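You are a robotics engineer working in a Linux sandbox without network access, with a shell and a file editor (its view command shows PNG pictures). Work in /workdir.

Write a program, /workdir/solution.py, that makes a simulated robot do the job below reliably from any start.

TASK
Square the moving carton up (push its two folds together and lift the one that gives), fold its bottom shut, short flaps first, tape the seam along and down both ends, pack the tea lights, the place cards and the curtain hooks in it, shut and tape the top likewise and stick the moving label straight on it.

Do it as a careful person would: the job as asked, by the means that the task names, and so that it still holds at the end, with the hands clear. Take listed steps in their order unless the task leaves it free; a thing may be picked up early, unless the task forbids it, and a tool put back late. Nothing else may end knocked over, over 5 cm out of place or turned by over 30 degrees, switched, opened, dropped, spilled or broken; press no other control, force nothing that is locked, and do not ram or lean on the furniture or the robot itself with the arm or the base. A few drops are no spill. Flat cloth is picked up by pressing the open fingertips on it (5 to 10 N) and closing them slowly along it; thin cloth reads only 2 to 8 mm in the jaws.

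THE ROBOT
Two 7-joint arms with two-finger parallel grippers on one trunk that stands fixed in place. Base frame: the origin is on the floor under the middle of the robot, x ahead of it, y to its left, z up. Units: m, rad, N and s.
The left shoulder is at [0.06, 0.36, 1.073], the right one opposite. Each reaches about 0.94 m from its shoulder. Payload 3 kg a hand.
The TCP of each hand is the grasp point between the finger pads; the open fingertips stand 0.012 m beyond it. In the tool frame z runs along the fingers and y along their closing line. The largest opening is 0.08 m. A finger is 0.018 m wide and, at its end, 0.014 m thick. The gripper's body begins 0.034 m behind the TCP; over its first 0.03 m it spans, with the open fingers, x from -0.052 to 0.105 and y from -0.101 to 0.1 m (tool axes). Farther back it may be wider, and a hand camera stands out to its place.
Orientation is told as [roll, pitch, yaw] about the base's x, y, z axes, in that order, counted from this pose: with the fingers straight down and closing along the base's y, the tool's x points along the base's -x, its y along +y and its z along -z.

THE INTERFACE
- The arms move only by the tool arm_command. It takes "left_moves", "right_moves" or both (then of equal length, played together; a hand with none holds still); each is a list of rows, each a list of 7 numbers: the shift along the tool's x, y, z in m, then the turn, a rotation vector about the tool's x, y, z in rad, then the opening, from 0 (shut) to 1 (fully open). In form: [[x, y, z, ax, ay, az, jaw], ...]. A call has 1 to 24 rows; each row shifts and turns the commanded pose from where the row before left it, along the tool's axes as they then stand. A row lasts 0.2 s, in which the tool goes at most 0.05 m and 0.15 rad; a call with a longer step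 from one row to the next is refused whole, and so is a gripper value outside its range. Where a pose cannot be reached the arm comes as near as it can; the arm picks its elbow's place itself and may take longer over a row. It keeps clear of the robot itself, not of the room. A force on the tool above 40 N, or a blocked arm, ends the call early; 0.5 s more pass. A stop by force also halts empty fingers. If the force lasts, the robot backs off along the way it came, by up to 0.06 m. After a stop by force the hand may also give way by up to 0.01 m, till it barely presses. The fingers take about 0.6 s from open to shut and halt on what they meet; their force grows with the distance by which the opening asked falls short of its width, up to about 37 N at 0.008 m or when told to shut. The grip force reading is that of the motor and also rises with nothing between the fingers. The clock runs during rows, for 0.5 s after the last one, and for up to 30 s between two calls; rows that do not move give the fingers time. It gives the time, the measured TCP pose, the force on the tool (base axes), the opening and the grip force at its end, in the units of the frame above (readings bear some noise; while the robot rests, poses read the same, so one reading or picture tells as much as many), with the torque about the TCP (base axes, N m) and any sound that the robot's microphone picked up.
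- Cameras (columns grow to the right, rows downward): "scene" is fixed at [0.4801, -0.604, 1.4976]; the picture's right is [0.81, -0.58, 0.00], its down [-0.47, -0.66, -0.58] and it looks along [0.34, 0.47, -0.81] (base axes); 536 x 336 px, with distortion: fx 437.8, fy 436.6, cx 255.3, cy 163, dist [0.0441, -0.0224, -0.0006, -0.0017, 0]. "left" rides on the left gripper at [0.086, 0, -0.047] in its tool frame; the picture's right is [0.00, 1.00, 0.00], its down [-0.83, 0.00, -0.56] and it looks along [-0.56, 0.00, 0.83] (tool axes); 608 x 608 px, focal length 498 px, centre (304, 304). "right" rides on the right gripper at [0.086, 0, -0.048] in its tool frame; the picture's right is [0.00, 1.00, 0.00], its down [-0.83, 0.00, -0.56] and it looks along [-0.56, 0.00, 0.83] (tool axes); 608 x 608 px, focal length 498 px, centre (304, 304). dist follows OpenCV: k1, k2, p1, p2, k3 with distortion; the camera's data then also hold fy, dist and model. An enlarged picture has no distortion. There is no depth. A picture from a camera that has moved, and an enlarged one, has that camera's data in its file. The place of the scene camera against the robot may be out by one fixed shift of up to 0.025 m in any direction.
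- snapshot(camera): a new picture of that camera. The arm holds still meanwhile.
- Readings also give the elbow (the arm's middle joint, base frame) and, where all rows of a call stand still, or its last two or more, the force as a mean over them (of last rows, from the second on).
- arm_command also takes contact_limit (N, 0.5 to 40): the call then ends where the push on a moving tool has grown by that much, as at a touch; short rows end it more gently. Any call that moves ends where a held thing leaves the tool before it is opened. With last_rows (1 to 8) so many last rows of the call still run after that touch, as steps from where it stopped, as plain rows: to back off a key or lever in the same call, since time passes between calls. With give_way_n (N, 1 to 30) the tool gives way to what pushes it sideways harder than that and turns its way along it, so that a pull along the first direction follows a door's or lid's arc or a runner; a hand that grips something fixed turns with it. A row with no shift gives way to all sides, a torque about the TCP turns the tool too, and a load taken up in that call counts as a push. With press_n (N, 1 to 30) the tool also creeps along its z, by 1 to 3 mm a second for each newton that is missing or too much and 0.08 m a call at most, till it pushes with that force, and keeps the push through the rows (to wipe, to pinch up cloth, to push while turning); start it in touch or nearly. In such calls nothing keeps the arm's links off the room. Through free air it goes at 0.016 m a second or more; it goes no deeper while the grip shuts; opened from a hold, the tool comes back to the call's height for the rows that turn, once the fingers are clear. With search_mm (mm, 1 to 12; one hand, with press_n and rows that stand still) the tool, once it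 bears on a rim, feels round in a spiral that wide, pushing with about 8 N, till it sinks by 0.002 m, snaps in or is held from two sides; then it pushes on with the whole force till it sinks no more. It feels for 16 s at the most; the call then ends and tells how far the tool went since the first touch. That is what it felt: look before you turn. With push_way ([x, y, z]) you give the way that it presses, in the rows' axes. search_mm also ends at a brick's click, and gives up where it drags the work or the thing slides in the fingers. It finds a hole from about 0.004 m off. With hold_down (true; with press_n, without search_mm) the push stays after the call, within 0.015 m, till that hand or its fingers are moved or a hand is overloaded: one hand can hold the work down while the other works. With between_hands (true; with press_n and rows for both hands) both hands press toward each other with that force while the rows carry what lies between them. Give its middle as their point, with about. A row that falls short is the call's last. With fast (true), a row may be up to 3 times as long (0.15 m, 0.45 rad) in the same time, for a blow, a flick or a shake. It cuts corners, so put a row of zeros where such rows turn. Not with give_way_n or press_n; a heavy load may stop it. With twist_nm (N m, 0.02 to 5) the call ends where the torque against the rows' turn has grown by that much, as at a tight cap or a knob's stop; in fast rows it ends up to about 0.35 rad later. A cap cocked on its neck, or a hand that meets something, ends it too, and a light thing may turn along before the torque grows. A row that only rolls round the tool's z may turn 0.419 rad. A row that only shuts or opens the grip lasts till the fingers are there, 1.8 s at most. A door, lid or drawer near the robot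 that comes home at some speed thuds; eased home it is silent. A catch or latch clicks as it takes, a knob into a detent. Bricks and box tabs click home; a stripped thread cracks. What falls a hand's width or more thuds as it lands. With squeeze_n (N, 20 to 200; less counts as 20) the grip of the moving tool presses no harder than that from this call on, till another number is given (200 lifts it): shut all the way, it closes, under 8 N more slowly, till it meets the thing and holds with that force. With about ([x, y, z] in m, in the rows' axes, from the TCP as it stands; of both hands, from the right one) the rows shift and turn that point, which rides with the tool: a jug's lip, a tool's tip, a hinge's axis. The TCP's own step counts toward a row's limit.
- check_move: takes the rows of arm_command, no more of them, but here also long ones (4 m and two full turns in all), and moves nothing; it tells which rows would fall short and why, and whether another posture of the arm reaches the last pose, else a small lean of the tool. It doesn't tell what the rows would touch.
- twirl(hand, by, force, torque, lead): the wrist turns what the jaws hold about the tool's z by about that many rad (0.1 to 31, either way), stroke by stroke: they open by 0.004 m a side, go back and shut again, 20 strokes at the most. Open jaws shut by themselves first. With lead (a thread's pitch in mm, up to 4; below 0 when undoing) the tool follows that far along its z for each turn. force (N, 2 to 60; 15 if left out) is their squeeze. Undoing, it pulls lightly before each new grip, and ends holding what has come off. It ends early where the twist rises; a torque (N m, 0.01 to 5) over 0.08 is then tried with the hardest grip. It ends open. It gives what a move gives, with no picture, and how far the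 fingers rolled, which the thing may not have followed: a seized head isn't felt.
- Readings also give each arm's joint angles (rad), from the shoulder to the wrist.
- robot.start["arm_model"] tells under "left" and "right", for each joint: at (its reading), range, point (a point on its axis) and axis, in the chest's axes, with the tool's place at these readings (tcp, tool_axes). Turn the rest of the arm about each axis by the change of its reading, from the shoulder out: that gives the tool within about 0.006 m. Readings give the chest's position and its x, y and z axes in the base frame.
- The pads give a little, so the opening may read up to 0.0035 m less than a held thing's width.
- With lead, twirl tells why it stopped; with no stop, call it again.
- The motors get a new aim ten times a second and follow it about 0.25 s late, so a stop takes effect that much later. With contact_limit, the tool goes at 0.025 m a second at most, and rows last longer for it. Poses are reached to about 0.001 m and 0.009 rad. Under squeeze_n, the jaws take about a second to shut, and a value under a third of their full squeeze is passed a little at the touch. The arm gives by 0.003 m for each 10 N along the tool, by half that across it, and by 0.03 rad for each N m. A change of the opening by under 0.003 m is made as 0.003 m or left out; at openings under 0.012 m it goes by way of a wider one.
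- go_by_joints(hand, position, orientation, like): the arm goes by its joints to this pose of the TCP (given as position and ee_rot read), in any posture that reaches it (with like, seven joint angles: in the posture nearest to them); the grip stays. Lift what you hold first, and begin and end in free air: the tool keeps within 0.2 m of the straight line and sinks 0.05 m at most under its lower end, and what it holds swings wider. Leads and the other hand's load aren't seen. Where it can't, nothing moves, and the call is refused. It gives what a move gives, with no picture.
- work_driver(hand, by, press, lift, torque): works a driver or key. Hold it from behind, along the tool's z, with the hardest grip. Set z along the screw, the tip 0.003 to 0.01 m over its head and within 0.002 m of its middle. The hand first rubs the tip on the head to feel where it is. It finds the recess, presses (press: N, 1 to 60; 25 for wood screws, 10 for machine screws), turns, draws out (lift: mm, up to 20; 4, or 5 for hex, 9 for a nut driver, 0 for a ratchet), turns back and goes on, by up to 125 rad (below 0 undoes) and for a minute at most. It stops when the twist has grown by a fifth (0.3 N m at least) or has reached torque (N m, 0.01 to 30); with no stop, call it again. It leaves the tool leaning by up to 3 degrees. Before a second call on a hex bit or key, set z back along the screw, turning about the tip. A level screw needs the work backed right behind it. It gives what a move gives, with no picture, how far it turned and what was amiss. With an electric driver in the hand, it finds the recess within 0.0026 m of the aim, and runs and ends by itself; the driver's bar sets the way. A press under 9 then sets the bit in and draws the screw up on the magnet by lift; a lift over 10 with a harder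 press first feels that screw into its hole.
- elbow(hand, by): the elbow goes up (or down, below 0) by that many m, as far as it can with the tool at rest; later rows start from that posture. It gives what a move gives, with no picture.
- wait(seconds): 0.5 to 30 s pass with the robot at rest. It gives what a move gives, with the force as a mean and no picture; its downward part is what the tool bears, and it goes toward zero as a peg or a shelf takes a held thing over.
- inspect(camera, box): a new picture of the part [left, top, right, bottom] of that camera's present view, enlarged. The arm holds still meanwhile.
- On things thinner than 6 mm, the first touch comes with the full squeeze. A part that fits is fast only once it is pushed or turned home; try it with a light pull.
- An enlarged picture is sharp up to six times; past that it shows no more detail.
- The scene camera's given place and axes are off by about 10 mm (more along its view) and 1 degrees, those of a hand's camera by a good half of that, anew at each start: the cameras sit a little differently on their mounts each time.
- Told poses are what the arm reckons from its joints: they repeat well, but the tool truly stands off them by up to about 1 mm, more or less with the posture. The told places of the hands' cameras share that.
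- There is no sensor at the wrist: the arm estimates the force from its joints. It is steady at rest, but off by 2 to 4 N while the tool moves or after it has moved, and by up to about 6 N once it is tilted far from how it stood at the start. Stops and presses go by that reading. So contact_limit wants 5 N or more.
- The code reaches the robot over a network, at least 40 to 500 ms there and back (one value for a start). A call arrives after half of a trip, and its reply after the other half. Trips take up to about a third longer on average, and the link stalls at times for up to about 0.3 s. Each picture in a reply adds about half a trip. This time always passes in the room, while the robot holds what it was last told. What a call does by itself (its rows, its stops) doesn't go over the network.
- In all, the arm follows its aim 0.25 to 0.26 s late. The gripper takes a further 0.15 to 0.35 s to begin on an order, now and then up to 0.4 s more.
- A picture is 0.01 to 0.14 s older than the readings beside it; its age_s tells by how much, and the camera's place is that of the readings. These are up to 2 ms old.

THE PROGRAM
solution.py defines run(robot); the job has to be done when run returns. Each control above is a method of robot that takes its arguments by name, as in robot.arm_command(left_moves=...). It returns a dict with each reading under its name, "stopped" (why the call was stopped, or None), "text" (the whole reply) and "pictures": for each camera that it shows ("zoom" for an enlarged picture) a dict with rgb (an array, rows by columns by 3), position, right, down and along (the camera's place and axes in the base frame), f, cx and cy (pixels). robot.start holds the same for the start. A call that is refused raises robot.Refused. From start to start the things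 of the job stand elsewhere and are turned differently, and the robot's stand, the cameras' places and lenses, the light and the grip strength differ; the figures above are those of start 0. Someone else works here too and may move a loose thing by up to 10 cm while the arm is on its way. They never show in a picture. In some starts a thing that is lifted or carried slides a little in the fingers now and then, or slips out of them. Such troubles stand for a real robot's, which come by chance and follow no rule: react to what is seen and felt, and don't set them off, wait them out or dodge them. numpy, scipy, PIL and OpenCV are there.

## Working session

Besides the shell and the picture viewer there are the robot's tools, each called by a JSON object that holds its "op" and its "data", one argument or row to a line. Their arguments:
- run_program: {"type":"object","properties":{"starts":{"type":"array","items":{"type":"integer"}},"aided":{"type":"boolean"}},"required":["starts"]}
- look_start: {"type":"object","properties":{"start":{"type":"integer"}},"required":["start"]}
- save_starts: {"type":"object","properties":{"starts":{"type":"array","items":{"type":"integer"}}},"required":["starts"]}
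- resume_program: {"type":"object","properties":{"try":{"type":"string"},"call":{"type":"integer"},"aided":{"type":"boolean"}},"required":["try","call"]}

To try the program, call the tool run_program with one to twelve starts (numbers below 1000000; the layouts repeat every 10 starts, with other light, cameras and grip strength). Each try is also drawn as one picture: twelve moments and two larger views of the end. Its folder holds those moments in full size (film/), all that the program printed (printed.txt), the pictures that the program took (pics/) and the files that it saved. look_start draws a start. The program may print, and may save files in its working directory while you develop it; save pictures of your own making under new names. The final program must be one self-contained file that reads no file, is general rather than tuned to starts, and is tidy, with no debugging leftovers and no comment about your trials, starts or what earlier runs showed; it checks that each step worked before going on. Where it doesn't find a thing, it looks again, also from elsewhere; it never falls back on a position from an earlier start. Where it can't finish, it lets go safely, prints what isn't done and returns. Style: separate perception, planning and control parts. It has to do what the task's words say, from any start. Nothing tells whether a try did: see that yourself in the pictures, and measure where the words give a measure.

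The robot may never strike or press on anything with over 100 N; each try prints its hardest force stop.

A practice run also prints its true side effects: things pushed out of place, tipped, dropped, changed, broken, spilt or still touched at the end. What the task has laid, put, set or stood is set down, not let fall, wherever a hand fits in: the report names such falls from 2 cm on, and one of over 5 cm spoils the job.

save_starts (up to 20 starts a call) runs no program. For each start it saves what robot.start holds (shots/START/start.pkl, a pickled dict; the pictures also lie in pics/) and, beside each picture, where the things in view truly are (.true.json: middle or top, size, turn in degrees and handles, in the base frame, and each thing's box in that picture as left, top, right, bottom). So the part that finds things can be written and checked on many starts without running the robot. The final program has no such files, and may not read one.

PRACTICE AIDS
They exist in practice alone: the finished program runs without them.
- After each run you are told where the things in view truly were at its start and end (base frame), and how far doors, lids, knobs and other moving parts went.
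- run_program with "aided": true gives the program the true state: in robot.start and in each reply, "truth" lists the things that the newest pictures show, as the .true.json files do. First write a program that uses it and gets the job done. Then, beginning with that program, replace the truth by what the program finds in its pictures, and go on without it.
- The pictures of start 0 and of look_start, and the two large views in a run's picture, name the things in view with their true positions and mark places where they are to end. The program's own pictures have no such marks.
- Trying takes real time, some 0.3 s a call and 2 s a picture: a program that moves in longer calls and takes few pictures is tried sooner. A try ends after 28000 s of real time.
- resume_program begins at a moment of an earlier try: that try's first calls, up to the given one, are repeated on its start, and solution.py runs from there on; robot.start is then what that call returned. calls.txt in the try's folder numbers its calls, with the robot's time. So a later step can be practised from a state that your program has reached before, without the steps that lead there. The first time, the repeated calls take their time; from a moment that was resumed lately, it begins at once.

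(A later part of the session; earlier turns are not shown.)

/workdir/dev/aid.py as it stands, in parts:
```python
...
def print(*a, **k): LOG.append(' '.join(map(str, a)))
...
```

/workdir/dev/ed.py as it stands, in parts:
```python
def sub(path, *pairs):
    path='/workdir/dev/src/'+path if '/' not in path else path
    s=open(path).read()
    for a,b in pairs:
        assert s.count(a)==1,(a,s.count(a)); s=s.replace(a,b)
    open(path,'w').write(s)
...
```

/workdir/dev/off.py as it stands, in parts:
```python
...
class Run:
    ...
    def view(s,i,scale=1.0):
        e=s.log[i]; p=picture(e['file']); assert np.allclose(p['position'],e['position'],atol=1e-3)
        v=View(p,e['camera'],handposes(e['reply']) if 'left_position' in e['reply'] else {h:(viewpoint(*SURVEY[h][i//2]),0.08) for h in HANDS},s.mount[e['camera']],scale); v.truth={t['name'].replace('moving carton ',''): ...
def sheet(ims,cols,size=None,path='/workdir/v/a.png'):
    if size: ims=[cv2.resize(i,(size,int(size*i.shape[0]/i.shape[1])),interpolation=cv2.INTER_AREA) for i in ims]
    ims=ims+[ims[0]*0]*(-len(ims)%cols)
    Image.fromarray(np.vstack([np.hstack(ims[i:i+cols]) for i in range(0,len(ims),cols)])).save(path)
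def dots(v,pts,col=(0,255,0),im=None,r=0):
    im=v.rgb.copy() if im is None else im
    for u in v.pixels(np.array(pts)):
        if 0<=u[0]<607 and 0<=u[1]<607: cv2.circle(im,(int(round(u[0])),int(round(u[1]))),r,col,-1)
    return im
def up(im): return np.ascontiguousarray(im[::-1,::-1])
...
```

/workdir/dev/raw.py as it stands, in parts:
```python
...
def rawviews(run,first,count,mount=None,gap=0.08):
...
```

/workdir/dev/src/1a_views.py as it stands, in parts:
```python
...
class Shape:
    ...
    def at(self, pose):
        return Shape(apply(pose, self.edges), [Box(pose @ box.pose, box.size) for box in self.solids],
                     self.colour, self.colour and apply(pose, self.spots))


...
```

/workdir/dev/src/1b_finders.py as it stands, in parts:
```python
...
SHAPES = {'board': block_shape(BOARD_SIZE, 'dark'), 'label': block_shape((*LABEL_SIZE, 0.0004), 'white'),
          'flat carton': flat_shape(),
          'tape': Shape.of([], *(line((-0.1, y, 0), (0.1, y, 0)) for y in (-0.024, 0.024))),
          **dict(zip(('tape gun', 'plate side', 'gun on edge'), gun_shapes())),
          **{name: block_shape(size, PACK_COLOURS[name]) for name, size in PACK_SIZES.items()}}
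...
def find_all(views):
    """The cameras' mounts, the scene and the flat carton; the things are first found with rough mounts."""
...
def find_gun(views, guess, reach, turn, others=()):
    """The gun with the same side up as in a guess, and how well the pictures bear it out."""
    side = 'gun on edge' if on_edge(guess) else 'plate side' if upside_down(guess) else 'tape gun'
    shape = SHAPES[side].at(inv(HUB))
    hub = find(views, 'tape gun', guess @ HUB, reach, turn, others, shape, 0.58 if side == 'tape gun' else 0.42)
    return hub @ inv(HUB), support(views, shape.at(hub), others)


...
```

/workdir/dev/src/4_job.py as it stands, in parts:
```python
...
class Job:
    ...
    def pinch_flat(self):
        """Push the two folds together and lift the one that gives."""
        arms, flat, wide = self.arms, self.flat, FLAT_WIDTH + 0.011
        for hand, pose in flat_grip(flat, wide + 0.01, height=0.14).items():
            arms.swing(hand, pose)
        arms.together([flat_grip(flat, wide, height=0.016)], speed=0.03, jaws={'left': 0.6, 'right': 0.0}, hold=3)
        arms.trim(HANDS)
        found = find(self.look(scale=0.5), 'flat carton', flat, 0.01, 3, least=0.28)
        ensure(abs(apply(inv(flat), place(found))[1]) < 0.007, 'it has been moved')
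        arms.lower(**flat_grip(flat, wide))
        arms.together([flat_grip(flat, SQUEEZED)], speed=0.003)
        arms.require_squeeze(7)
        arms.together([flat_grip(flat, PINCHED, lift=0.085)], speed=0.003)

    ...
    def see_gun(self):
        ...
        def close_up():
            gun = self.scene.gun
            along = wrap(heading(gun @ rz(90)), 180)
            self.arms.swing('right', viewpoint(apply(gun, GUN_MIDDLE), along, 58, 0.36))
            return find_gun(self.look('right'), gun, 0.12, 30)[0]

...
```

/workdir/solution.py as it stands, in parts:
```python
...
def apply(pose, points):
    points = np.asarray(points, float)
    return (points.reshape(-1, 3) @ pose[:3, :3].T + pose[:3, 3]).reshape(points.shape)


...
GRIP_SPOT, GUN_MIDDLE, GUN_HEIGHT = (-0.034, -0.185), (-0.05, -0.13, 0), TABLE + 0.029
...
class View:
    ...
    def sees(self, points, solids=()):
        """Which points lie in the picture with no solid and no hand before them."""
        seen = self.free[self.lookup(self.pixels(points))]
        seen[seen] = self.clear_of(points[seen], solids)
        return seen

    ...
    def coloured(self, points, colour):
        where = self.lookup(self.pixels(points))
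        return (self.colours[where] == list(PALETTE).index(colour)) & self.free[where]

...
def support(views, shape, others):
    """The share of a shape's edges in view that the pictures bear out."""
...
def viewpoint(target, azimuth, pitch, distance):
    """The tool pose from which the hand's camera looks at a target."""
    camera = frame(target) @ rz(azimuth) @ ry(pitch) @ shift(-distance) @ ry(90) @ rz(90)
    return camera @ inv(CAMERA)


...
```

```bash
cd /workdir && python3 - <<'EOF'
import glob,re,collections,numpy as np
D=collections.defaultdict(list); N=collections.Counter()
for p in ('096','109','112','121'):
  for f in sorted(glob.glob('runs/%s_*/log.txt'%p)):
    step=''
    for l in open(f):
        if l.startswith('=='): step=l.split()[1]
        m=re.match(r'  (flat carton|tape gun|tape|label|tea lights|place cards|curtain hooks|carton|held gun) (p[\d,]+) (r[\d.]+ )?s([\d.]+) (NOTSEEN)?',l)
        if m:
            k=(m[1],'%dv'%len(m[2].split(',')),m[3] or '', step if m[1] in('carton',) else '')
            if m[5]: N[k]+=1
            else: D[k].append(float(m[4]))
for k in sorted(set(D)|set(N),key=lambda k:(k[0],int(k[3] or 0))): print(k,len(D[k]),np.percentile(D[k] or [0],(0,5,50)).round(2),'notseen',N[k])
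EOF
```

```text
('carton', '2v', '', '2') 32 [0.53 0.57 0.6 ] notseen 0
('carton', '2v', '', '3') 37 [0.53 0.54 0.6 ] notseen 0
('carton', '2v', '', '4') 32 [0.56 0.56 0.6 ] notseen 0
('carton', '2v', '', '5') 32 [0.55 0.57 0.61] notseen 0
('carton', '1v', '', '6') 32 [0.52 0.54 0.62] notseen 0
('carton', '2v', '', '6') 32 [0.53 0.55 0.6 ] notseen 0
('carton', '2v', '', '7') 64 [0.52 0.56 0.61] notseen 0
('carton', '2v', '', '8') 5 [0.53 0.53 0.54] notseen 15
('carton', '1v', '', '8') 102 [0.33 0.46 0.59] notseen 2
('carton', '2v', '', '10') 60 [0.44 0.47 0.58] notseen 0
('carton', '2v', '', '11') 60 [0.59 0.62 0.68] notseen 0
('carton', '2v', '', '12') 31 [0.68 0.68 0.73] notseen 0
('carton', '2v', '', '13') 34 [0.63 0.64 0.7 ] notseen 0
('carton', '2v', '', '14') 41 [0.64 0.65 0.69] notseen 0
('carton', '2v', '', '15') 30 [0.64 0.64 0.7 ] notseen 0
('carton', '2v', '', '16') 30 [0.64 0.66 0.71] notseen 0
('carton', '2v', '', '17') 30 [0.62 0.63 0.69] notseen 0
('carton', '1v', '', '17') 30 [0.59 0.59 0.66] notseen 0
('carton', '2v', '', '18') 30 [0.63 0.64 0.68] notseen 0
('carton', '1v', '', '19') 99 [0.41 0.44 0.58] notseen 0
('carton', '2v', '', '19') 8 [0.45 0.45 0.46] notseen 0
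('carton', '2v', '', '21') 29 [0.44 0.44 0.5 ] notseen 0
('curtain hooks', '1v', 'r0.12 ', '') 171 [0.51 0.74 0.76] notseen 6
('curtain hooks', '1v', 'r0.06 ', '') 68 [0.58 0.74 0.76] notseen 0
('curtain hooks', '1v', 'r0.04 ', '') 65 [0.32 0.49 0.63] notseen 0
('curtain hooks', '2v', 'r0.25 ', '') 9 [0.51 0.52 0.64] notseen 3
('curtain hooks', '2v', 'r0.07 ', '') 30 [0.71 0.73 0.78] notseen 33
('flat carton', '2v', 'r0.01 ', '') 32 [0.28 0.37 0.52] notseen 0
('flat carton', '2v', 'r0.12 ', '') 100 [0.75 0.76 0.81] notseen 0
('held gun', '1v', '', '') 71 [0.67 0.7  0.75] notseen 1
('label', '1v', 'r0.10 ', '') 29 [0.7  0.73 0.83] notseen 0
('label', '2v', 'r0.04 ', '') 29 [0.67 0.73 0.79] notseen 0
('place cards', '1v', 'r0.12 ', '') 103 [0.78 0.78 0.8 ] notseen 0
('place cards', '1v', 'r0.04 ', '') 34 [0.65 0.66 0.7 ] notseen 0
('place cards', '1v', 'r0.06 ', '') 37 [0.77 0.78 0.79] notseen 0
('place cards', '2v', 'r0.07 ', '') 30 [0.64 0.68 0.74] notseen 12
('tape', '1v', 'r0.01 ', '') 59 [0.68 0.69 0.71] notseen 0
('tape gun', '1v', 'r0.12 ', '') 201 [0.62 0.69 0.76] notseen 1
('tape gun', '3v', 'r0.40 ', '') 1 [0.69 0.69 0.69] notseen 1
('tea lights', '1v', 'r0.12 ', '') 66 [0.68 0.7  0.73] notseen 0
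('tea lights', '2v', 'r0.07 ', '') 30 [0.64 0.67 0.75] notseen 3
('tea lights', '1v', 'r0.06 ', '') 36 [0.67 0.7  0.73] notseen 0
('tea lights', '1v', 'r0.04 ', '') 35 [0.47 0.57 0.61] notseen 0
```

```bash
cd /workdir && grep -H '  tape gun p' runs/{085,092,096,109,112,121}_*/log.txt | awk '{print $6,$1,$4,$7}' | sort | head -14 | tr '\n' ';'; echo; grep -H '  flat carton p.*r0.01' runs/{085,092,096,109,112,121}_*/log.txt | awk '{print $6,$1,$4,$7,$8,$9,$10}' | sort | head -8; grep -H '  carton p[0-9]* s' runs/{096,109,112,121}_*/log.txt | awk '{print $4,$1,$3,$5}' | sort | head -8;  grep -h 'Could not' runs/{096,109,112,121}_*/log.txt runs/{113,117,122,123}_*/printed.txt | sed 's/stopped in row [0-9]*//' | cut -c1-110 | sort | uniq -c | sort -rn
```

```text
s0.04 runs/085_start78/log.txt: p40 NOTSEEN;s0.04 runs/085_start78/log.txt: p45 NOTSEEN;s0.04 runs/085_start78/log.txt: p50 NOTSEEN;s0.10 runs/092_start82/log.txt: p48 NOTSEEN;s0.13 runs/092_start85/log.txt: p68 NOTSEEN;s0.16 runs/092_start85/log.txt: p62 NOTSEEN;s0.21 runs/085_start78/log.txt: p47 NOTSEEN;s0.28 runs/109_start33/log.txt: p142,143,144 NOTSEEN;s0.29 runs/085_start78/log.txt: p46 NOTSEEN;s0.30 runs/109_start33/log.txt: p141 NOTSEEN;s0.31 runs/085_start78/log.txt: p52 NOTSEEN;s0.31 runs/092_start85/log.txt: p70 NOTSEEN;s0.32 runs/085_start78/log.txt: p41 NOTSEEN;s0.32 runs/085_start78/log.txt: p42 NOTSEEN;
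s0.28 runs/109_start79/log.txt: p20,21 moved (7 -2 -0.0)
s0.36 runs/096_start84/log.txt: p20,21 moved (8 -2 -0.7)
s0.37 runs/092_start53/log.txt: p20,21 moved (-11 -4 0.5)
s0.37 runs/112_start59/log.txt: p20,21 moved (8 -2 -0.2)
s0.39 runs/085_start79/log.txt: p20,21 NOTSEEN err (2 1
s0.39 runs/096_start88/log.txt: p20,21 moved (6 -2 -0.2)
s0.39 runs/121_start117/log.txt: p20,21 moved (7 3 0.4)
s0.40 runs/085_start77/log.txt: p32,33 NOTSEEN err (0 -0
s0.30 runs/109_start79/log.txt: p50 NOTSEEN
s0.33 runs/109_start79/log.txt: p51 (0.656
s0.35 runs/109_start50/log.txt: p50 NOTSEEN
s0.41 runs/109_start79/log.txt: p119 (0.669
s0.41 runs/121_start118/log.txt: p90 (0.658
s0.42 runs/109_start50/log.txt: p51 (0.661
s0.42 runs/121_start118/log.txt: p41 (0.651
s0.42 runs/121_start119/log.txt: p90 (0.662
     10 Could not pack the place cards: the place cards cannot be seen
      6 Could not tape the top: the strip did not stick all the way
      6 Could not tape the bottom: the tape gun cannot be seen
      6 Could not tape the bottom: the strip did not stick all the way
      5 Could not tape the top: the hand cannot get at the gun
      5 Could not tape the top: the arm stopped:  (right hand): the held thing left the tool; the commanded pose is no
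      5 Could not tape the bottom: the carton cannot be seen
      5 Could not pack the curtain hooks: the arm stopped:  (right hand): the held thing left the tool; the commanded 
      5 Could not pack the curtain hooks: the arm stopped:  (left hand): the held thing left the tool; the commanded p
      3 Could not pack the curtain hooks: the fingers missed the curtain hooks
      3 Could not look round: the board cannot be seen
      2 Could not pack the place cards: the fingers missed the place cards
      2 Could not pack the place cards: the arm stopped:  (right hand): the held thing left the tool; the commanded po
      2 Could not pack the place cards: something is in the way of the hand
      2 Could not pack the curtain hooks: something is in the way of the hand
      1 Could not tape the bottom: the arm stopped:  (right hand): the held thing left the tool; the commanded pose is
      1 Could not pack the tea lights: the arm stopped:  (right hand): the held thing left the tool; the commanded pos
      1 Could not pack the tea lights: something is in the way of the hand
      1 Could not pack the place cards: they do not show in the carton
      1 Could not pack the curtain hooks: the right hand fell short by 0.007 m and 1 degrees
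      1 Could not lay the tape gun aside: the arm stopped:  (right hand): the held thing left the tool; the commanded 
```

```bash
cd /workdir && grep -H '  tape gun p' runs/{096,109,112,121}_*/log.txt | grep -v NOTSEEN | awk '{print $6,$1,$4}' | sort | head -14 | tr '\n' ';'; echo; grep -h 'Could not' runs/112_*/log.txt | cut -c1-100; cat > dev/t62.py <<'EOF'
exec(open('dev/scn.py').read())
ims=[]
for n,ids in (('109_start79',(20,21)),('096_start84',(20,21))):
    R=Run(n)
    q=[q for q in R.rec['queries'] if q['views']==list(ids)][0]
    for i in ids:
        v=R.view(i); ims.append(up(dots(v,SHAPES['flat carton'].at(pickle.loads(q['guess'])).edges[:,0],r=1)))
sheet(ims,4,400)
EOF
python3 dev/t62.py
```

```text
s0.62 runs/109_start33/log.txt: p147;s0.63 runs/096_start89/log.txt: p86;s0.63 runs/096_start96/log.txt: p105;s0.65 runs/121_start116/log.txt: p15;s0.67 runs/109_start25/log.txt: p115;s0.68 runs/096_start84/log.txt: p14;s0.68 runs/109_start33/log.txt: p146;s0.68 runs/112_start26/log.txt: p131;s0.68 runs/121_start116/log.txt: p14;s0.69 runs/096_start85/log.txt: p41;s0.69 runs/109_start25/log.txt: p54;s0.69 runs/109_start33/log.txt: p142,143,144;s0.69 runs/109_start78/log.txt: p143;s0.69 runs/121_start117/log.txt: p14;
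Could not pack the place cards: the fingers missed the place cards
Could not pack the curtain hooks: the arm stopped: stopped in row 5 (right hand): the held thing lef
Could not pack the place cards: something is in the way of the hand
Could not pack the tea lights: something is in the way of the hand
Could not pack the curtain hooks: the arm stopped: stopped in row 10 (left hand): the held thing lef
Could not pack the curtain hooks: the arm stopped: stopped in row 8 (right hand): the held thing lef
Could not pack the curtain hooks: the fingers missed the curtain hooks
```

View /workdir/v/a.png

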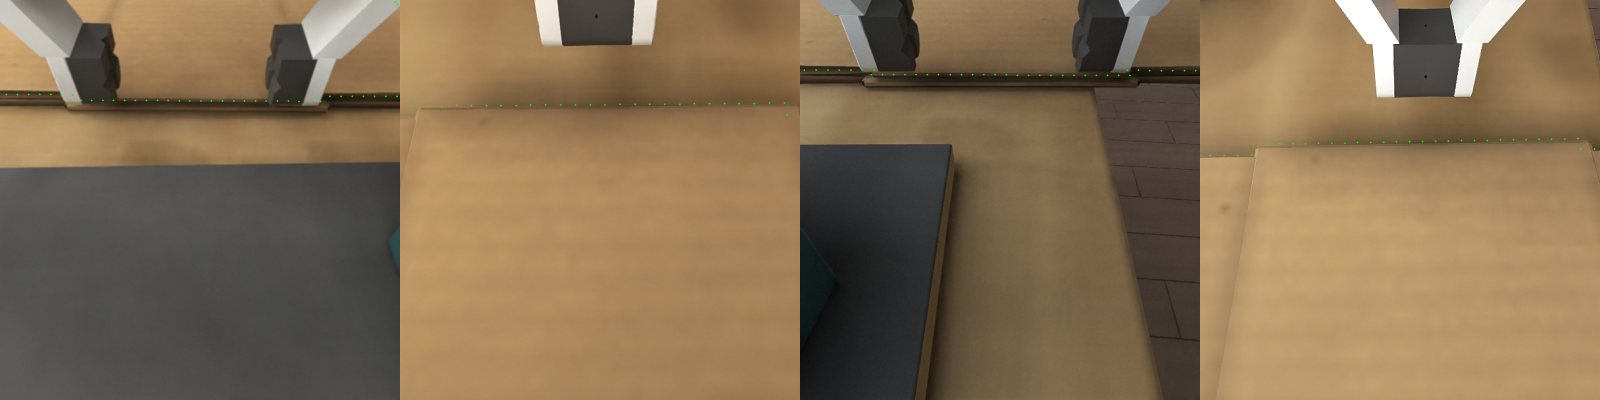

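```bash
cd /workdir && grep -H '  tape gun p' runs/*/log.txt | grep NOTSEEN | awk '{print $6,$1,$4}' | sort -r | head -12 | tr '\n' ';'; echo; grep -H '  tape gun p' runs/{10,11,12}*/log.txt | grep -v NOTSEEN | awk '{print $6,$1,$4,$5}' | sort | head -24 | tr '\n' ';'; grep -l 'find_stray_gun\|find_gun' dev/t5*.py dev/t4*.py
```

```text
s0.49 runs/098_start78/log.txt: p4;s0.49 runs/098_start78/log.txt: p15;s0.48 runs/100_start78/log.txt: p1,2,3;s0.47 runs/103_start78/log.txt: p1,2,3;s0.47 runs/098_start78/log.txt: p16,17,18;s0.43 runs/102_start78/log.txt: p1,2,3;s0.42 runs/115_start104/log.txt: p1,2,3;s0.41 runs/098_start78/log.txt: p1,2,3;s0.40 runs/116_start104/log.txt: p14,15,16;s0.39 runs/101_start78/log.txt: p1,2,3;s0.38 runs/116_start104/log.txt: p1,2,3;s0.38 runs/114_start104/log.txt: p1,2,3;
s0.44 runs/116_start104/log.txt: p1,2,3 r0.40;s0.45 runs/114_start104/log.txt: p1,2,3 r0.40;s0.48 runs/103_start78/log.txt: p4 r0.12;s0.49 runs/102_start78/log.txt: p10 r0.12;s0.49 runs/102_start78/log.txt: p30 r0.12;s0.50 runs/100_start78/log.txt: p4 r0.12;s0.50 runs/101_start78/log.txt: p4 r0.12;s0.50 runs/102_start78/log.txt: p20 r0.12;s0.51 runs/102_start78/log.txt: p15 r0.12;s0.51 runs/102_start78/log.txt: p4 r0.12;s0.52 runs/102_start78/log.txt: p24 r0.12;s0.54 runs/102_start78/log.txt: p9 r0.12;s0.55 runs/101_start78/log.txt: p5 r0.12;s0.55 runs/102_start78/log.txt: p14 r0.12;s0.55 runs/102_start78/log.txt: p29 r0.12;s0.56 runs/101_start78/log.txt: p1,2,3 r0.40;s0.56 runs/102_start78/log.txt: p19 r0.12;s0.56 runs/102_start78/log.txt: p25 r0.12;s0.56 runs/102_start78/log.txt: p5 r0.12;s0.57 runs/100_start78/log.txt: p5 r0.12;s0.57 runs/103_start78/log.txt: p5 r0.12;s0.59 runs/100_start78/log.txt: p1,2,3 r0.40;s0.59 runs/102_start78/log.txt: p1,2,3 r0.40;s0.59 runs/103_start78/log.txt: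 p1,2,3 r0.40;
```

```bash
cd /workdir && python3 - <<'EOF'
exec(open('dev/ed.py').read())
sub('1b_finders.py',("0.58 if side == 'tape gun' else 0.42","0.55 if side == 'tape gun' else 0.42"))
sub('4_job.py',
("'flat carton', flat, 0.01, 3, least=0.28)","'flat carton', flat, 0.01, 3, least=0.28 / (1 + self.failures))"),
("viewpoint(apply(gun, GUN_MIDDLE), along, 58, 0.36)","viewpoint(apply(gun, GUN_MIDDLE), along, 58 + 2 * self.failures, 0.36)"))
EOF
python3 dev/build.py final=1 && python3 dev/lint.py | grep -v 'top\|unused local'; cp solution.py dev/final_124.py; cp -r dev/src dev/src_124
cat > dev/t63.py <<'EOF'
exec(open('dev/raw.py').read())
L=[]; _r=require
def require(views,name,shape,others,least):
    hits=[view.coloured(shape.spots,shape.colour)[view.sees(shape.spots,others)] for view in views] if shape.colour else [[1]*3]
    L.append('%s %.2f/%.2f'%(name[:5],support(views,shape,others),sum(map(np.sum,hits))/max(sum(map(len,hits)),3))); _r(views,name,shape,others,least)
for p in sys.argv[1:]:
  for d in sorted(glob.glob('runs/%s_*'%p)):
    L.clear()
    try: find_all(rawviews(d[5:],0,12))
    except Trouble as e: L.append(str(e))
    print(d[5:],' '.join(l.split()[-1] for l in L[:7]),'|',' '.join(l.split()[-1] for l in L[7:]),flush=True)
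EOF
export OMP_NUM_THREADS=1 OPENBLAS_NUM_THREADS=1; nohup python3 dev/t63.py 113 117 121 122 123 > /tmp/survey.txt 2>&1 &
```

```text
unused ['run']
long lines 0 of 2275
```

{"op": "run_program", "data": {
  "starts": [140,141,142,143,144,145,146,147]
}}

```text
start 140: the program ran to its end; ended at 1070 s after 408 calls; force stops 0; side effects: none; picture: runs/124_start140/film.png
truly, at the start (base frame, m): moving carton middle [0.738, -0.127, 0.742], turned -94.0 degrees; tea lights middle [0.657, 0.07, 0.77], turned -7.0 degrees; moving carton inside top [0.693, -0.124, 0.823], turned -94.0 degrees; place cards middle [0.636, 0.19, 0.764], turned -93.0 degrees; curtain hooks middle [0.721, 0.186, 0.766], turned -84.0 degrees; moving label middle [0.851, 0.138, 0.824], turned -89.0 degrees; moving carton back bottom flap middle [0.637, -0.281, 0.751], turned to 0.0 degrees (shut 90.0, open 0.0); moving carton back wall middle [0.728, -0.286, 0.751], turned to 178.0 degrees (shut 90.0, open 0.0); moving carton front bottom flap middle [0.647, -0.121, 0.742], turned to 0.0 degrees (shut 90.0, open 0.0); moving carton left bottom flap middle [0.652, -0.091, 0.748], turned to 0.0 degrees (shut 90.0, open 0.0); moving carton back top flap middle [0.819, -0.292, 0.751], turned to 0.0 degrees (shut 90.0, open 0.0); moving carton left wall middle [0.74, -0.097, 0.748], turned to 2.0 degrees (shut 90.0, open 0.0); red tape gun middle [0.749, -0.506, 0.769], turned -11.0 degrees; black felt board middle [0.771, 0.147, 0.744], turned -89.0 degrees; moving carton front top flap middle [0.829, -0.132, 0.742], turned to 0.0 degrees (shut 90.0, open 0.0); moving carton left top flap middle [0.827, -0.102, 0.748], turned to 0.0 degrees (shut 90.0, open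 0.0)
truly, at the end (base frame, m): moving carton middle [0.658, -0.142, 0.792], turned -1.0 degrees; moving label middle [0.658, -0.183, 0.845], turned -91.0 degrees; moving carton back top flap middle [0.65, -0.264, 0.843], turned to 90.0 degrees (shut 90.0, open 0.0); moving carton left top flap middle [0.583, -0.224, 0.839], turned to 89.9 degrees (shut 90.0, open 0.0); moving carton front top flap middle [0.657, -0.182, 0.843], turned to 90.2 degrees (shut 90.0, open 0.0)
truly, parts that move: moving carton back bottom flap turns from 90 (shut) to 0 (open) degrees: 0 at the start, -3.9 to 90.3 on the way, 90 at the end; moving carton back wall turns from 90 (shut) to 0 (open) degrees: 178 at the start, 45 to 178 on the way, 88 at the end; moving carton front bottom flap turns from 90 (shut) to 0 (open) degrees: 0 at the start, -0.3 to 90.3 on the way, 90 at the end; moving carton left bottom flap turns from 90 (shut) to 0 (open) degrees: 0 at the start, 0 to 97.8 on the way, 89.7 at the end; moving carton back top flap turns from 90 (shut) to 0 (open) degrees: 0 at the start, -59.5 to 90.3 on the way, 90 at the end; moving carton left wall turns from 90 (shut) to 0 (open) degrees: 2 at the start, 2 to 135 on the way, 92 at the end; moving carton front top flap turns from 90 (shut) to 0 (open) degrees: 0 at the start, -58.1 to 90.3 on the way, 90.2 at the end; moving carton left top flap turns from 90 (shut) to 0 (open) degrees: 0 at the start, 0 to 97.4 on the way, 89.9 at the end
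The carton is packed, taped and labelled.

start 141: the program ran to its end; ended at 1082 s after 405 calls; force stops 0; side effects: none; picture: runs/124_start141/film.png
truly, at the start (base frame, m): moving carton middle [0.736, -0.14, 0.742], turned -93.0 degrees; tea lights middle [0.671, 0.053, 0.77], turned -6.0 degrees; moving carton inside top [0.691, -0.138, 0.823], turned -93.0 degrees; place cards middle [0.647, 0.172, 0.764], turned -92.0 degrees; curtain hooks middle [0.732, 0.171, 0.766], turned -83.0 degrees; moving label middle [0.864, 0.126, 0.824], turned -88.0 degrees; moving carton back bottom flap middle [0.636, -0.295, 0.751], turned to 0.0 degrees (shut 90.0, open 0.0); moving carton right bottom flap middle [0.639, -0.325, 0.745], turned to -0.0 degrees (shut 90.0, open 0.0); moving carton back wall middle [0.727, -0.3, 0.751], turned to 178.0 degrees (shut 90.0, open 0.0); moving carton front bottom flap middle [0.645, -0.135, 0.742], turned to 0.0 degrees (shut 90.0, open 0.0); moving carton left bottom flap middle [0.65, -0.105, 0.748], turned to 0.0 degrees (shut 90.0, open 0.0); moving carton right wall middle [0.726, -0.33, 0.745], turned to 2.0 degrees (shut 90.0, open 0.0); moving carton left wall middle [0.738, -0.11, 0.748], turned to 2.0 degrees (shut 90.0, open 0.0); moving carton back top flap middle [0.819, -0.305, 0.751], turned to 0.0 degrees (shut 90.0, open 0.0); moving carton right top flap middle [0.813, -0.335, 0.745], turned to -0.0 degrees (shut 90.0, open 0.0); moving carton front top flap middle [0.827, -0.145, 0.742], turned to 0.0 degrees (shut 90.0, open 0.0)
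truly, at the end (base frame, m): moving carton middle [0.668, -0.142, 0.792], turned 0.0 degrees; moving label middle [0.669, -0.183, 0.845], turned -91.0 degrees; moving carton back top flap middle [0.661, -0.264, 0.843], turned to 90.0 degrees (shut 90.0, open 0.0); moving carton left top flap middle [0.593, -0.224, 0.839], turned to 89.9 degrees (shut 90.0, open 0.0); moving carton front top flap middle [0.668, -0.182, 0.843], turned to 90.2 degrees (shut 90.0, open 0.0)
truly, parts that move: moving carton back bottom flap turns from 90 (shut) to 0 (open) degrees: 0 at the start, -5.7 to 90.3 on the way, 90 at the end; moving carton right bottom flap turns from 90 (shut) to 0 (open) degrees: -0 at the start, -0 to 97.2 on the way, 89.7 at the end; moving carton back wall turns from 90 (shut) to 0 (open) degrees: 178 at the start, 45 to 178 on the way, 88 at the end; moving carton front bottom flap turns from 90 (shut) to 0 (open) degrees: 0 at the start, 0 to 90.3 on the way, 90 at the end; moving carton left bottom flap turns from 90 (shut) to 0 (open) degrees: 0 at the start, 0 to 98.4 on the way, 89.7 at the end; moving carton right wall turns from 90 (shut) to 0 (open) degrees: 2 at the start, 2 to 135 on the way, 92 at the end; moving carton left wall turns from 90 (shut) to 0 (open) degrees: 2 at the start, 2 to 135 on the way, 92 at the end; moving carton back top flap turns from 90 (shut) to 0 (open) degrees: 0 at the start, -59.2 to 90.3 on the way, 90 at the end
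The carton is packed, taped and labelled.

start 142: the program ran to its end; ended at 1234 s after 415 calls; force stops 0; side effects: none; picture: runs/124_start142/film.png
truly, at the start (base frame, m): moving carton middle [0.755, -0.23, 0.742], turned -90.0 degrees; tea lights middle [0.65, -0.03, 0.77], turned -8.0 degrees; moving carton inside top [0.71, -0.23, 0.823], turned -90.0 degrees; place cards middle [0.63, 0.09, 0.764], turned -94.0 degrees; curtain hooks middle [0.715, 0.085, 0.766], turned -85.0 degrees; moving label middle [0.845, 0.035, 0.824], turned -90.0 degrees; moving carton back bottom flap middle [0.664, -0.39, 0.751], turned to 0.0 degrees (shut 90.0, open 0.0); moving carton front bottom flap middle [0.664, -0.23, 0.742], turned to 0.0 degrees (shut 90.0, open 0.0); moving carton left bottom flap middle [0.667, -0.2, 0.748], turned to 0.0 degrees (shut 90.0, open 0.0); moving carton right bottom flap middle [0.667, -0.42, 0.745], turned to -0.0 degrees (shut 90.0, open 0.0); black felt board middle [0.765, 0.045, 0.744], turned -90.0 degrees; moving carton back wall middle [0.755, -0.39, 0.751], turned to 178.0 degrees (shut 90.0, open 0.0); label feeder middle [0.871, 0.035, 0.786], turned -90.0 degrees; moving carton left wall middle [0.755, -0.2, 0.748], turned to 2.0 degrees (shut 90.0, open 0.0); moving carton right wall middle [0.755, -0.421, 0.745], turned to 2.0 degrees (shut 90.0, open 0.0); moving carton back top flap middle [0.846, -0.39, 0.751], turned to 0.0 degrees (shut 90.0, open 0.0)
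truly, at the end (base frame, m): moving carton middle [0.662, -0.164, 0.792], turned -3.0 degrees; moving label middle [0.659, -0.207, 0.845], turned -93.0 degrees; moving carton back top flap middle [0.65, -0.287, 0.843], turned to 90.0 degrees (shut 90.0, open 0.0); moving carton left top flap middle [0.584, -0.244, 0.839], turned to 89.9 degrees (shut 90.0, open 0.0); moving carton front top flap middle [0.66, -0.205, 0.843], turned to 90.2 degrees (shut 90.0, open 0.0)
truly, parts that move: moving carton back bottom flap turns from 90 (shut) to 0 (open) degrees: 0 at the start, -4.6 to 90.3 on the way, 90 at the end; moving carton front bottom flap turns from 90 (shut) to 0 (open) degrees: 0 at the start, -0.4 to 90.3 on the way, 90 at the end; moving carton left bottom flap turns from 90 (shut) to 0 (open) degrees: 0 at the start, 0 to 98.4 on the way, 89.7 at the end; moving carton right bottom flap turns from 90 (shut) to 0 (open) degrees: -0 at the start, -0 to 97.7 on the way, 89.7 at the end; moving carton back wall turns from 90 (shut) to 0 (open) degrees: 178 at the start, 45 to 178 on the way, 87.9 at the end; moving carton left wall turns from 90 (shut) to 0 (open) degrees: 2 at the start, 2 to 135 on the way, 92.1 at the end; moving carton right wall turns from 90 (shut) to 0 (open) degrees: 2 at the start, 2 to 135 on the way, 92.1 at the end; moving carton back top flap turns from 90 (shut) to 0 (open) degrees: 0 at the start, -59.8 to 90.3 on the way, 90 at the end
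The carton is packed, taped and labelled.

start 143: the program ran to its end; ended at 1051 s after 402 calls; force stops 0; side effects: none; picture: runs/124_start143/film.png
truly, at the start (base frame, m): moving carton middle [0.714, -0.177, 0.742], turned -83.0 degrees; tea lights middle [0.664, 0.078, 0.77], turned -12.0 degrees; moving carton inside top [0.67, -0.183, 0.823], turned -83.0 degrees; place cards middle [0.652, 0.199, 0.764], turned -98.0 degrees; curtain hooks middle [0.736, 0.189, 0.766], turned -89.0 degrees; moving label middle [0.863, 0.13, 0.824], turned -94.0 degrees; moving carton front bottom flap middle [0.624, -0.188, 0.742], turned to 0.0 degrees (shut 90.0, open 0.0); moving carton left bottom flap middle [0.624, -0.158, 0.748], turned to 0.0 degrees (shut 90.0, open 0.0); moving carton back bottom flap middle [0.642, -0.347, 0.751], turned to 0.0 degrees (shut 90.0, open 0.0); moving carton left wall middle [0.711, -0.147, 0.748], turned to 2.0 degrees (shut 90.0, open 0.0); moving carton back wall middle [0.733, -0.336, 0.751], turned to 178.0 degrees (shut 90.0, open 0.0); moving carton right wall middle [0.737, -0.366, 0.745], turned to 2.0 degrees (shut 90.0, open 0.0); moving carton left top flap middle [0.798, -0.137, 0.748], turned to 0.0 degrees (shut 90.0, open 0.0); moving carton front top flap middle [0.805, -0.166, 0.742], turned to 0.0 degrees (shut 90.0, open 0.0); moving carton back top flap middle [0.824, -0.325, 0.751], turned to 0.0 degrees (shut 90.0, open 0.0); black felt board middle [0.784, 0.145, 0.744], turned -94.0 degrees
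truly, at the end (base frame, m): moving carton middle [0.66, -0.142, 0.792], turned -2.0 degrees; moving label middle [0.663, -0.186, 0.845], turned -92.0 degrees; moving carton back top flap middle [0.655, -0.265, 0.843], turned to 90.0 degrees (shut 90.0, open 0.0); moving carton front top flap middle [0.658, -0.183, 0.843], turned to 90.2 degrees (shut 90.0, open 0.0); moving carton left top flap middle [0.586, -0.221, 0.839], turned to 89.9 degrees (shut 90.0, open 0.0)
truly, parts that move: moving carton front bottom flap turns from 90 (shut) to 0 (open) degrees: 0 at the start, -0.3 to 90.3 on the way, 90 at the end; moving carton left bottom flap turns from 90 (shut) to 0 (open) degrees: 0 at the start, 0 to 97.9 on the way, 89.7 at the end; moving carton back bottom flap turns from 90 (shut) to 0 (open) degrees: 0 at the start, -4.3 to 90.3 on the way, 90 at the end; moving carton left wall turns from 90 (shut) to 0 (open) degrees: 2 at the start, 2 to 135 on the way, 89.9 at the end; moving carton back wall turns from 90 (shut) to 0 (open) degrees: 178 at the start, 45 to 178 on the way, 90.1 at the end; moving carton right wall turns from 90 (shut) to 0 (open) degrees: 2 at the start, 2 to 135 on the way, 89.9 at the end; moving carton left top flap turns from 90 (shut) to 0 (open) degrees: 0 at the start, 0 to 97.4 on the way, 89.9 at the end; moving carton front top flap turns from 90 (shut) to 0 (open) degrees: 0 at the start, -58.6 to 90.3 on the way, 90.2 at the end
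The carton is packed, taped and labelled.

start 144: the program ran to its end; ended at 1212 s after 427 calls; force stops 0; side effects: none; picture: runs/124_start144/film.png
truly, at the start (base frame, m): moving carton middle [0.797, -0.275, 0.742], turned -94.0 degrees; tea lights middle [0.705, -0.086, 0.77], turned -3.0 degrees; moving carton inside top [0.752, -0.272, 0.823], turned -94.0 degrees; place cards middle [0.674, 0.031, 0.764], turned -89.0 degrees; curtain hooks middle [0.759, 0.034, 0.766], turned -80.0 degrees; moving label middle [0.893, -0.003, 0.824], turned -85.0 degrees; black felt board middle [0.812, -0.001, 0.744], turned -85.0 degrees; moving carton back bottom flap middle [0.695, -0.428, 0.751], turned to 0.0 degrees (shut 90.0, open 0.0); label feeder middle [0.919, -0.001, 0.786], turned -85.0 degrees; moving carton front bottom flap middle [0.705, -0.269, 0.742], turned to 0.0 degrees (shut 90.0, open 0.0); moving carton left bottom flap middle [0.711, -0.239, 0.748], turned to 0.0 degrees (shut 90.0, open 0.0); moving carton right bottom flap middle [0.697, -0.459, 0.745], turned to -0.0 degrees (shut 90.0, open 0.0); moving carton back wall middle [0.786, -0.435, 0.751], turned to 178.0 degrees (shut 90.0, open 0.0); red t-shirt middle [0.858, 0.428, 0.772], its own corners (two of the hem, then the upper outer ends) [[0.779, 0.423, 0.741], [0.851, 0.432, 0.741], [0.907, 0.329, 0.741], [0.803, 0.505, 0.741]], the middle of its top edge [0.942, 0.405, 0.745], 20% lying open; moving carton left wall middle [0.799, -0.245, 0.748], turned to 2.0 degrees (shut 90.0, open 0.0); moving carton right wall middle [0.784, -0.465, 0.745], turned to 2.0 degrees (shut 90.0, open 0.0)
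truly, at the end (base frame, m): moving carton middle [0.682, -0.207, 0.792], turned -1.0 degrees; moving label middle [0.687, -0.249, 0.845], turned -91.0 degrees; moving carton back top flap middle [0.686, -0.33, 0.843], turned to 89.9 degrees (shut 90.0, open 0.0); moving carton left top flap middle [0.612, -0.286, 0.839], turned to 89.8 degrees (shut 90.0, open 0.0); moving carton front top flap middle [0.681, -0.248, 0.843], turned to 90.1 degrees (shut 90.0, open 0.0)
truly, parts that move: moving carton back bottom flap turns from 90 (shut) to 0 (open) degrees: 0 at the start, -4.5 to 90.3 on the way, 90 at the end; moving carton front bottom flap turns from 90 (shut) to 0 (open) degrees: 0 at the start, -0.9 to 90.3 on the way, 90 at the end; moving carton left bottom flap turns from 90 (shut) to 0 (open) degrees: 0 at the start, 0 to 98.4 on the way, 89.7 at the end; moving carton right bottom flap turns from 90 (shut) to 0 (open) degrees: -0 at the start, -0 to 98.1 on the way, 89.7 at the end; moving carton back wall turns from 90 (shut) to 0 (open) degrees: 178 at the start, 45 to 178 on the way, 92.4 at the end; moving carton left wall turns from 90 (shut) to 0 (open) degrees: 2 at the start, 2 to 135 on the way, 87.6 at the end; moving carton right wall turns from 90 (shut) to 0 (open) degrees: 2 at the start, 2 to 135 on the way, 87.6 at the end; moving carton back top flap turns from 90 (shut) to 0 (open) degrees: 0 at the start, -60 to 90.3 on the way, 89.9 at the end
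Could not fold the long top flaps: the left hand fell short by 0.020 m and 0 degrees
The carton is packed, taped and labelled.

start 145: the program ran to its end; ended at 1325 s after 451 calls; force stops 0; side effects: none; picture: runs/124_start145/film.png
truly, at the start (base frame, m): moving carton middle [0.721, -0.081, 0.742], turned -79.0 degrees; tea lights middle [0.681, 0.113, 0.77], turned -5.0 degrees; moving carton inside top [0.677, -0.089, 0.823], turned -79.0 degrees; place cards middle [0.655, 0.232, 0.764], turned -91.0 degrees; curtain hooks middle [0.74, 0.231, 0.766], turned -82.0 degrees; moving label middle [0.872, 0.188, 0.824], turned -87.0 degrees; moving carton back bottom flap middle [0.662, -0.255, 0.751], turned to 0.0 degrees (shut 90.0, open 0.0); moving carton right bottom flap middle [0.671, -0.284, 0.745], turned to -0.0 degrees (shut 90.0, open 0.0); moving carton front bottom flap middle [0.632, -0.098, 0.742], turned to 0.0 degrees (shut 90.0, open 0.0); moving carton left bottom flap middle [0.63, -0.067, 0.748], turned to 0.0 degrees (shut 90.0, open 0.0); moving carton back wall middle [0.752, -0.238, 0.751], turned to 178.0 degrees (shut 90.0, open 0.0); moving carton right wall middle [0.757, -0.267, 0.745], turned to 2.0 degrees (shut 90.0, open 0.0); black felt board middle [0.792, 0.194, 0.744], turned -87.0 degrees; moving carton left wall middle [0.716, -0.051, 0.748], turned to 2.0 degrees (shut 90.0, open 0.0); moving carton back top flap middle [0.841, -0.22, 0.751], turned to 0.0 degrees (shut 90.0, open 0.0); moving carton right top flap middle [0.843, -0.251, 0.745], turned to -0.0 degrees (shut 90.0, open 0.0)
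truly, at the end (base frame, m): moving carton middle [0.658, -0.143, 0.792], turned -1.0 degrees; moving label middle [0.656, -0.184, 0.845], turned -91.0 degrees; moving carton back top flap middle [0.65, -0.266, 0.843], turned to 90.0 degrees (shut 90.0, open 0.0); moving carton left top flap middle [0.582, -0.225, 0.839], turned to 89.9 degrees (shut 90.0, open 0.0); moving carton front top flap middle [0.657, -0.184, 0.843], turned to 90.1 degrees (shut 90.0, open 0.0)
truly, parts that move: moving carton back bottom flap turns from 90 (shut) to 0 (open) degrees: 0 at the start, -3.7 to 90.3 on the way, 90 at the end; moving carton right bottom flap turns from 90 (shut) to 0 (open) degrees: -0 at the start, -0 to 97.5 on the way, 89.7 at the end; moving carton front bottom flap turns from 90 (shut) to 0 (open) degrees: 0 at the start, -0.2 to 90.3 on the way, 90 at the end; moving carton left bottom flap turns from 90 (shut) to 0 (open) degrees: 0 at the start, 0 to 97.2 on the way, 89.7 at the end; moving carton back wall turns from 90 (shut) to 0 (open) degrees: 178 at the start, 45 to 178 on the way, 88.2 at the end; moving carton right wall turns from 90 (shut) to 0 (open) degrees: 2 at the start, 2 to 135 on the way, 91.8 at the end; moving carton left wall turns from 90 (shut) to 0 (open) degrees: 2 at the start, 2 to 135 on the way, 91.8 at the end; moving carton back top flap turns from 90 (shut) to 0 (open) degrees: 0 at the start, -59.9 to 90.3 on the way, 90 at the end
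Could not pack the place cards: something is in the way of the hand
Could not pack the curtain hooks: the right hand fell short by 0.007 m and 1 degrees
The carton is packed, taped and labelled.

start 146: the program ran to its end; ended at 842 s after 387 calls; force stops 0; side effects: none; picture: runs/124_start146/film.png
truly, at the start (base frame, m): moving carton middle [0.717, -0.151, 0.742], turned -67.0 degrees; tea lights middle [0.668, 0.057, 0.77], turned -5.0 degrees; moving carton inside top [0.676, -0.168, 0.823], turned -67.0 degrees; place cards middle [0.642, 0.176, 0.764], turned -91.0 degrees; curtain hooks middle [0.727, 0.175, 0.766], turned -82.0 degrees; moving label middle [0.859, 0.132, 0.824], turned -87.0 degrees; moving carton back bottom flap middle [0.694, -0.333, 0.751], turned to 0.0 degrees (shut 90.0, open 0.0); moving carton front bottom flap middle [0.633, -0.186, 0.742], turned to 0.0 degrees (shut 90.0, open 0.0); moving carton left bottom flap middle [0.625, -0.156, 0.748], turned to 0.0 degrees (shut 90.0, open 0.0); moving carton back wall middle [0.779, -0.298, 0.751], turned to 178.0 degrees (shut 90.0, open 0.0); moving carton left wall middle [0.706, -0.123, 0.748], turned to 2.0 degrees (shut 90.0, open 0.0); red tape gun middle [0.771, -0.496, 0.769], turned 10.0 degrees; moving carton back top flap middle [0.863, -0.263, 0.751], turned to 0.0 degrees (shut 90.0, open 0.0); black felt board middle [0.779, 0.138, 0.744], turned -87.0 degrees; moving carton left top flap middle [0.787, -0.089, 0.748], turned to 0.0 degrees (shut 90.0, open 0.0); moving carton front top flap middle [0.802, -0.116, 0.742], turned to 0.0 degrees (shut 90.0, open 0.0)
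truly, at the end (base frame, m): moving carton middle [0.667, -0.142, 0.792], turned -1.0 degrees; tea lights middle [0.597, -0.226, 0.768], turned 83.0 degrees; moving carton inside top [0.666, -0.224, 0.748], turned -1.0 degrees; place cards middle [0.667, -0.217, 0.76], turned -91.0 degrees; curtain hooks middle [0.791, 0.144, 0.766], turned -77.0 degrees; moving label middle [0.859, 0.132, 0.824], turned -87.0 degrees; moving carton back top flap middle [0.66, -0.325, 0.879], turned to -28.6 degrees (shut 90.0, open 0.0); moving carton left top flap middle [0.552, -0.223, 0.88], turned to 0.0 degrees (shut 90.0, open 0.0)
truly, parts that move: moving carton back bottom flap turns from 90 (shut) to 0 (open) degrees: 0 at the start, -4.4 to 90.3 on the way, 90 at the end; moving carton front bottom flap turns from 90 (shut) to 0 (open) degrees: 0 at the start, 0 to 90.3 on the way, 90.1 at the end; moving carton left bottom flap turns from 90 (shut) to 0 (open) degrees: 0 at the start, 0 to 99.3 on the way, 89.8 at the end; moving carton back wall turns from 90 (shut) to 0 (open) degrees: 178 at the start, 45 to 178 on the way, 88.3 at the end; moving carton left wall turns from 90 (shut) to 0 (open) degrees: 2 at the start, 2 to 135 on the way, 91.7 at the end; moving carton back top flap turns from 90 (shut) to 0 (open) degrees: 0 at the start, -60 to 4.6 on the way, -28.6 at the end; moving carton left top flap turns from 90 (shut) to 0 (open) degrees: 0 at the start, 0 to 0 on the way, 0 at the end; moving carton front top flap turns from 90 (shut) to 0 (open) degrees: 0 at the start, -58.9 to 1.5 on the way, -27.8 at the end
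Could not pack the curtain hooks: the fingers missed the curtain hooks
Could not pack the curtain hooks: the hands cannot get at the curtain hooks
Could not pack the curtain hooks: the hands cannot get at the curtain hooks
Could not pack the curtain hooks: the hands cannot get at the curtain hooks
Could not pack the curtain hooks: the hands cannot get at the curtain hooks
Could not pack the curtain hooks: the hands cannot get at the curtain hooks
Not done: pack the curtain hooks; fold the far short top flap; fold the near short top flap; catch the short top flaps under a long one; fold the long top flaps; tape the top; put the tape gun back; stick the label on

start 147: the program ran to its end; ended at 1069 s after 402 calls; force stops 0; side effects: none; picture: runs/124_start147/film.png
truly, at the start (base frame, m): moving carton middle [0.733, -0.237, 0.742], turned -98.0 degrees; tea lights middle [0.66, -0.034, 0.77], turned -4.0 degrees; moving carton inside top [0.689, -0.231, 0.823], turned -98.0 degrees; place cards middle [0.632, 0.085, 0.764], turned -90.0 degrees; curtain hooks middle [0.718, 0.085, 0.766], turned -81.0 degrees; moving label middle [0.851, 0.044, 0.824], turned -86.0 degrees; moving carton back bottom flap middle [0.621, -0.383, 0.751], turned to 0.0 degrees (shut 90.0, open 0.0); moving carton right bottom flap middle [0.621, -0.414, 0.745], turned to -0.0 degrees (shut 90.0, open 0.0); moving carton front bottom flap middle [0.643, -0.225, 0.742], turned to 0.0 degrees (shut 90.0, open 0.0); moving carton left bottom flap middle [0.651, -0.196, 0.748], turned to 0.0 degrees (shut 90.0, open 0.0); moving carton back wall middle [0.711, -0.396, 0.751], turned to 178.0 degrees (shut 90.0, open 0.0); moving carton right wall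 middle [0.707, -0.426, 0.745], turned to 2.0 degrees (shut 90.0, open 0.0); black felt board middle [0.77, 0.049, 0.744], turned -86.0 degrees; moving carton left wall middle [0.737, -0.208, 0.748], turned to 2.0 degrees (shut 90.0, open 0.0); moving carton back top flap middle [0.802, -0.408, 0.751], turned to 0.0 degrees (shut 90.0, open 0.0); label feeder middle [0.877, 0.046, 0.786], turned -86.0 degrees
truly, at the end (base frame, m): moving carton middle [0.649, -0.186, 0.792], turned -3.0 degrees; moving label middle [0.648, -0.227, 0.845], turned -93.0 degrees; moving carton back top flap middle [0.637, -0.308, 0.843], turned to 90.0 degrees (shut 90.0, open 0.0); moving carton left top flap middle [0.571, -0.265, 0.839], turned to 89.9 degrees (shut 90.0, open 0.0); moving carton front top flap middle [0.647, -0.226, 0.843], turned to 90.2 degrees (shut 90.0, open 0.0)
truly, parts that move: moving carton back bottom flap turns from 90 (shut) to 0 (open) degrees: 0 at the start, -4.5 to 90.3 on the way, 90 at the end; moving carton right bottom flap turns from 90 (shut) to 0 (open) degrees: -0 at the start, -0 to 97.3 on the way, 89.7 at the end; moving carton front bottom flap turns from 90 (shut) to 0 (open) degrees: 0 at the start, -0.1 to 90.3 on the way, 90 at the end; moving carton left bottom flap turns from 90 (shut) to 0 (open) degrees: 0 at the start, 0 to 97.6 on the way, 89.7 at the end; moving carton back wall turns from 90 (shut) to 0 (open) degrees: 178 at the start, 45 to 178 on the way, 87.9 at the end; moving carton right wall turns from 90 (shut) to 0 (open) degrees: 2 at the start, 2 to 135 on the way, 92.1 at the end; moving carton left wall turns from 90 (shut) to 0 (open) degrees: 2 at the start, 2 to 135 on the way, 92.1 at the end;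 moving carton back top flap turns from 90 (shut) to 0 (open) degrees: 0 at the start, -59.9 to 90.3 on the way, 90 at the end
The carton is packed, taped and labelled.
```

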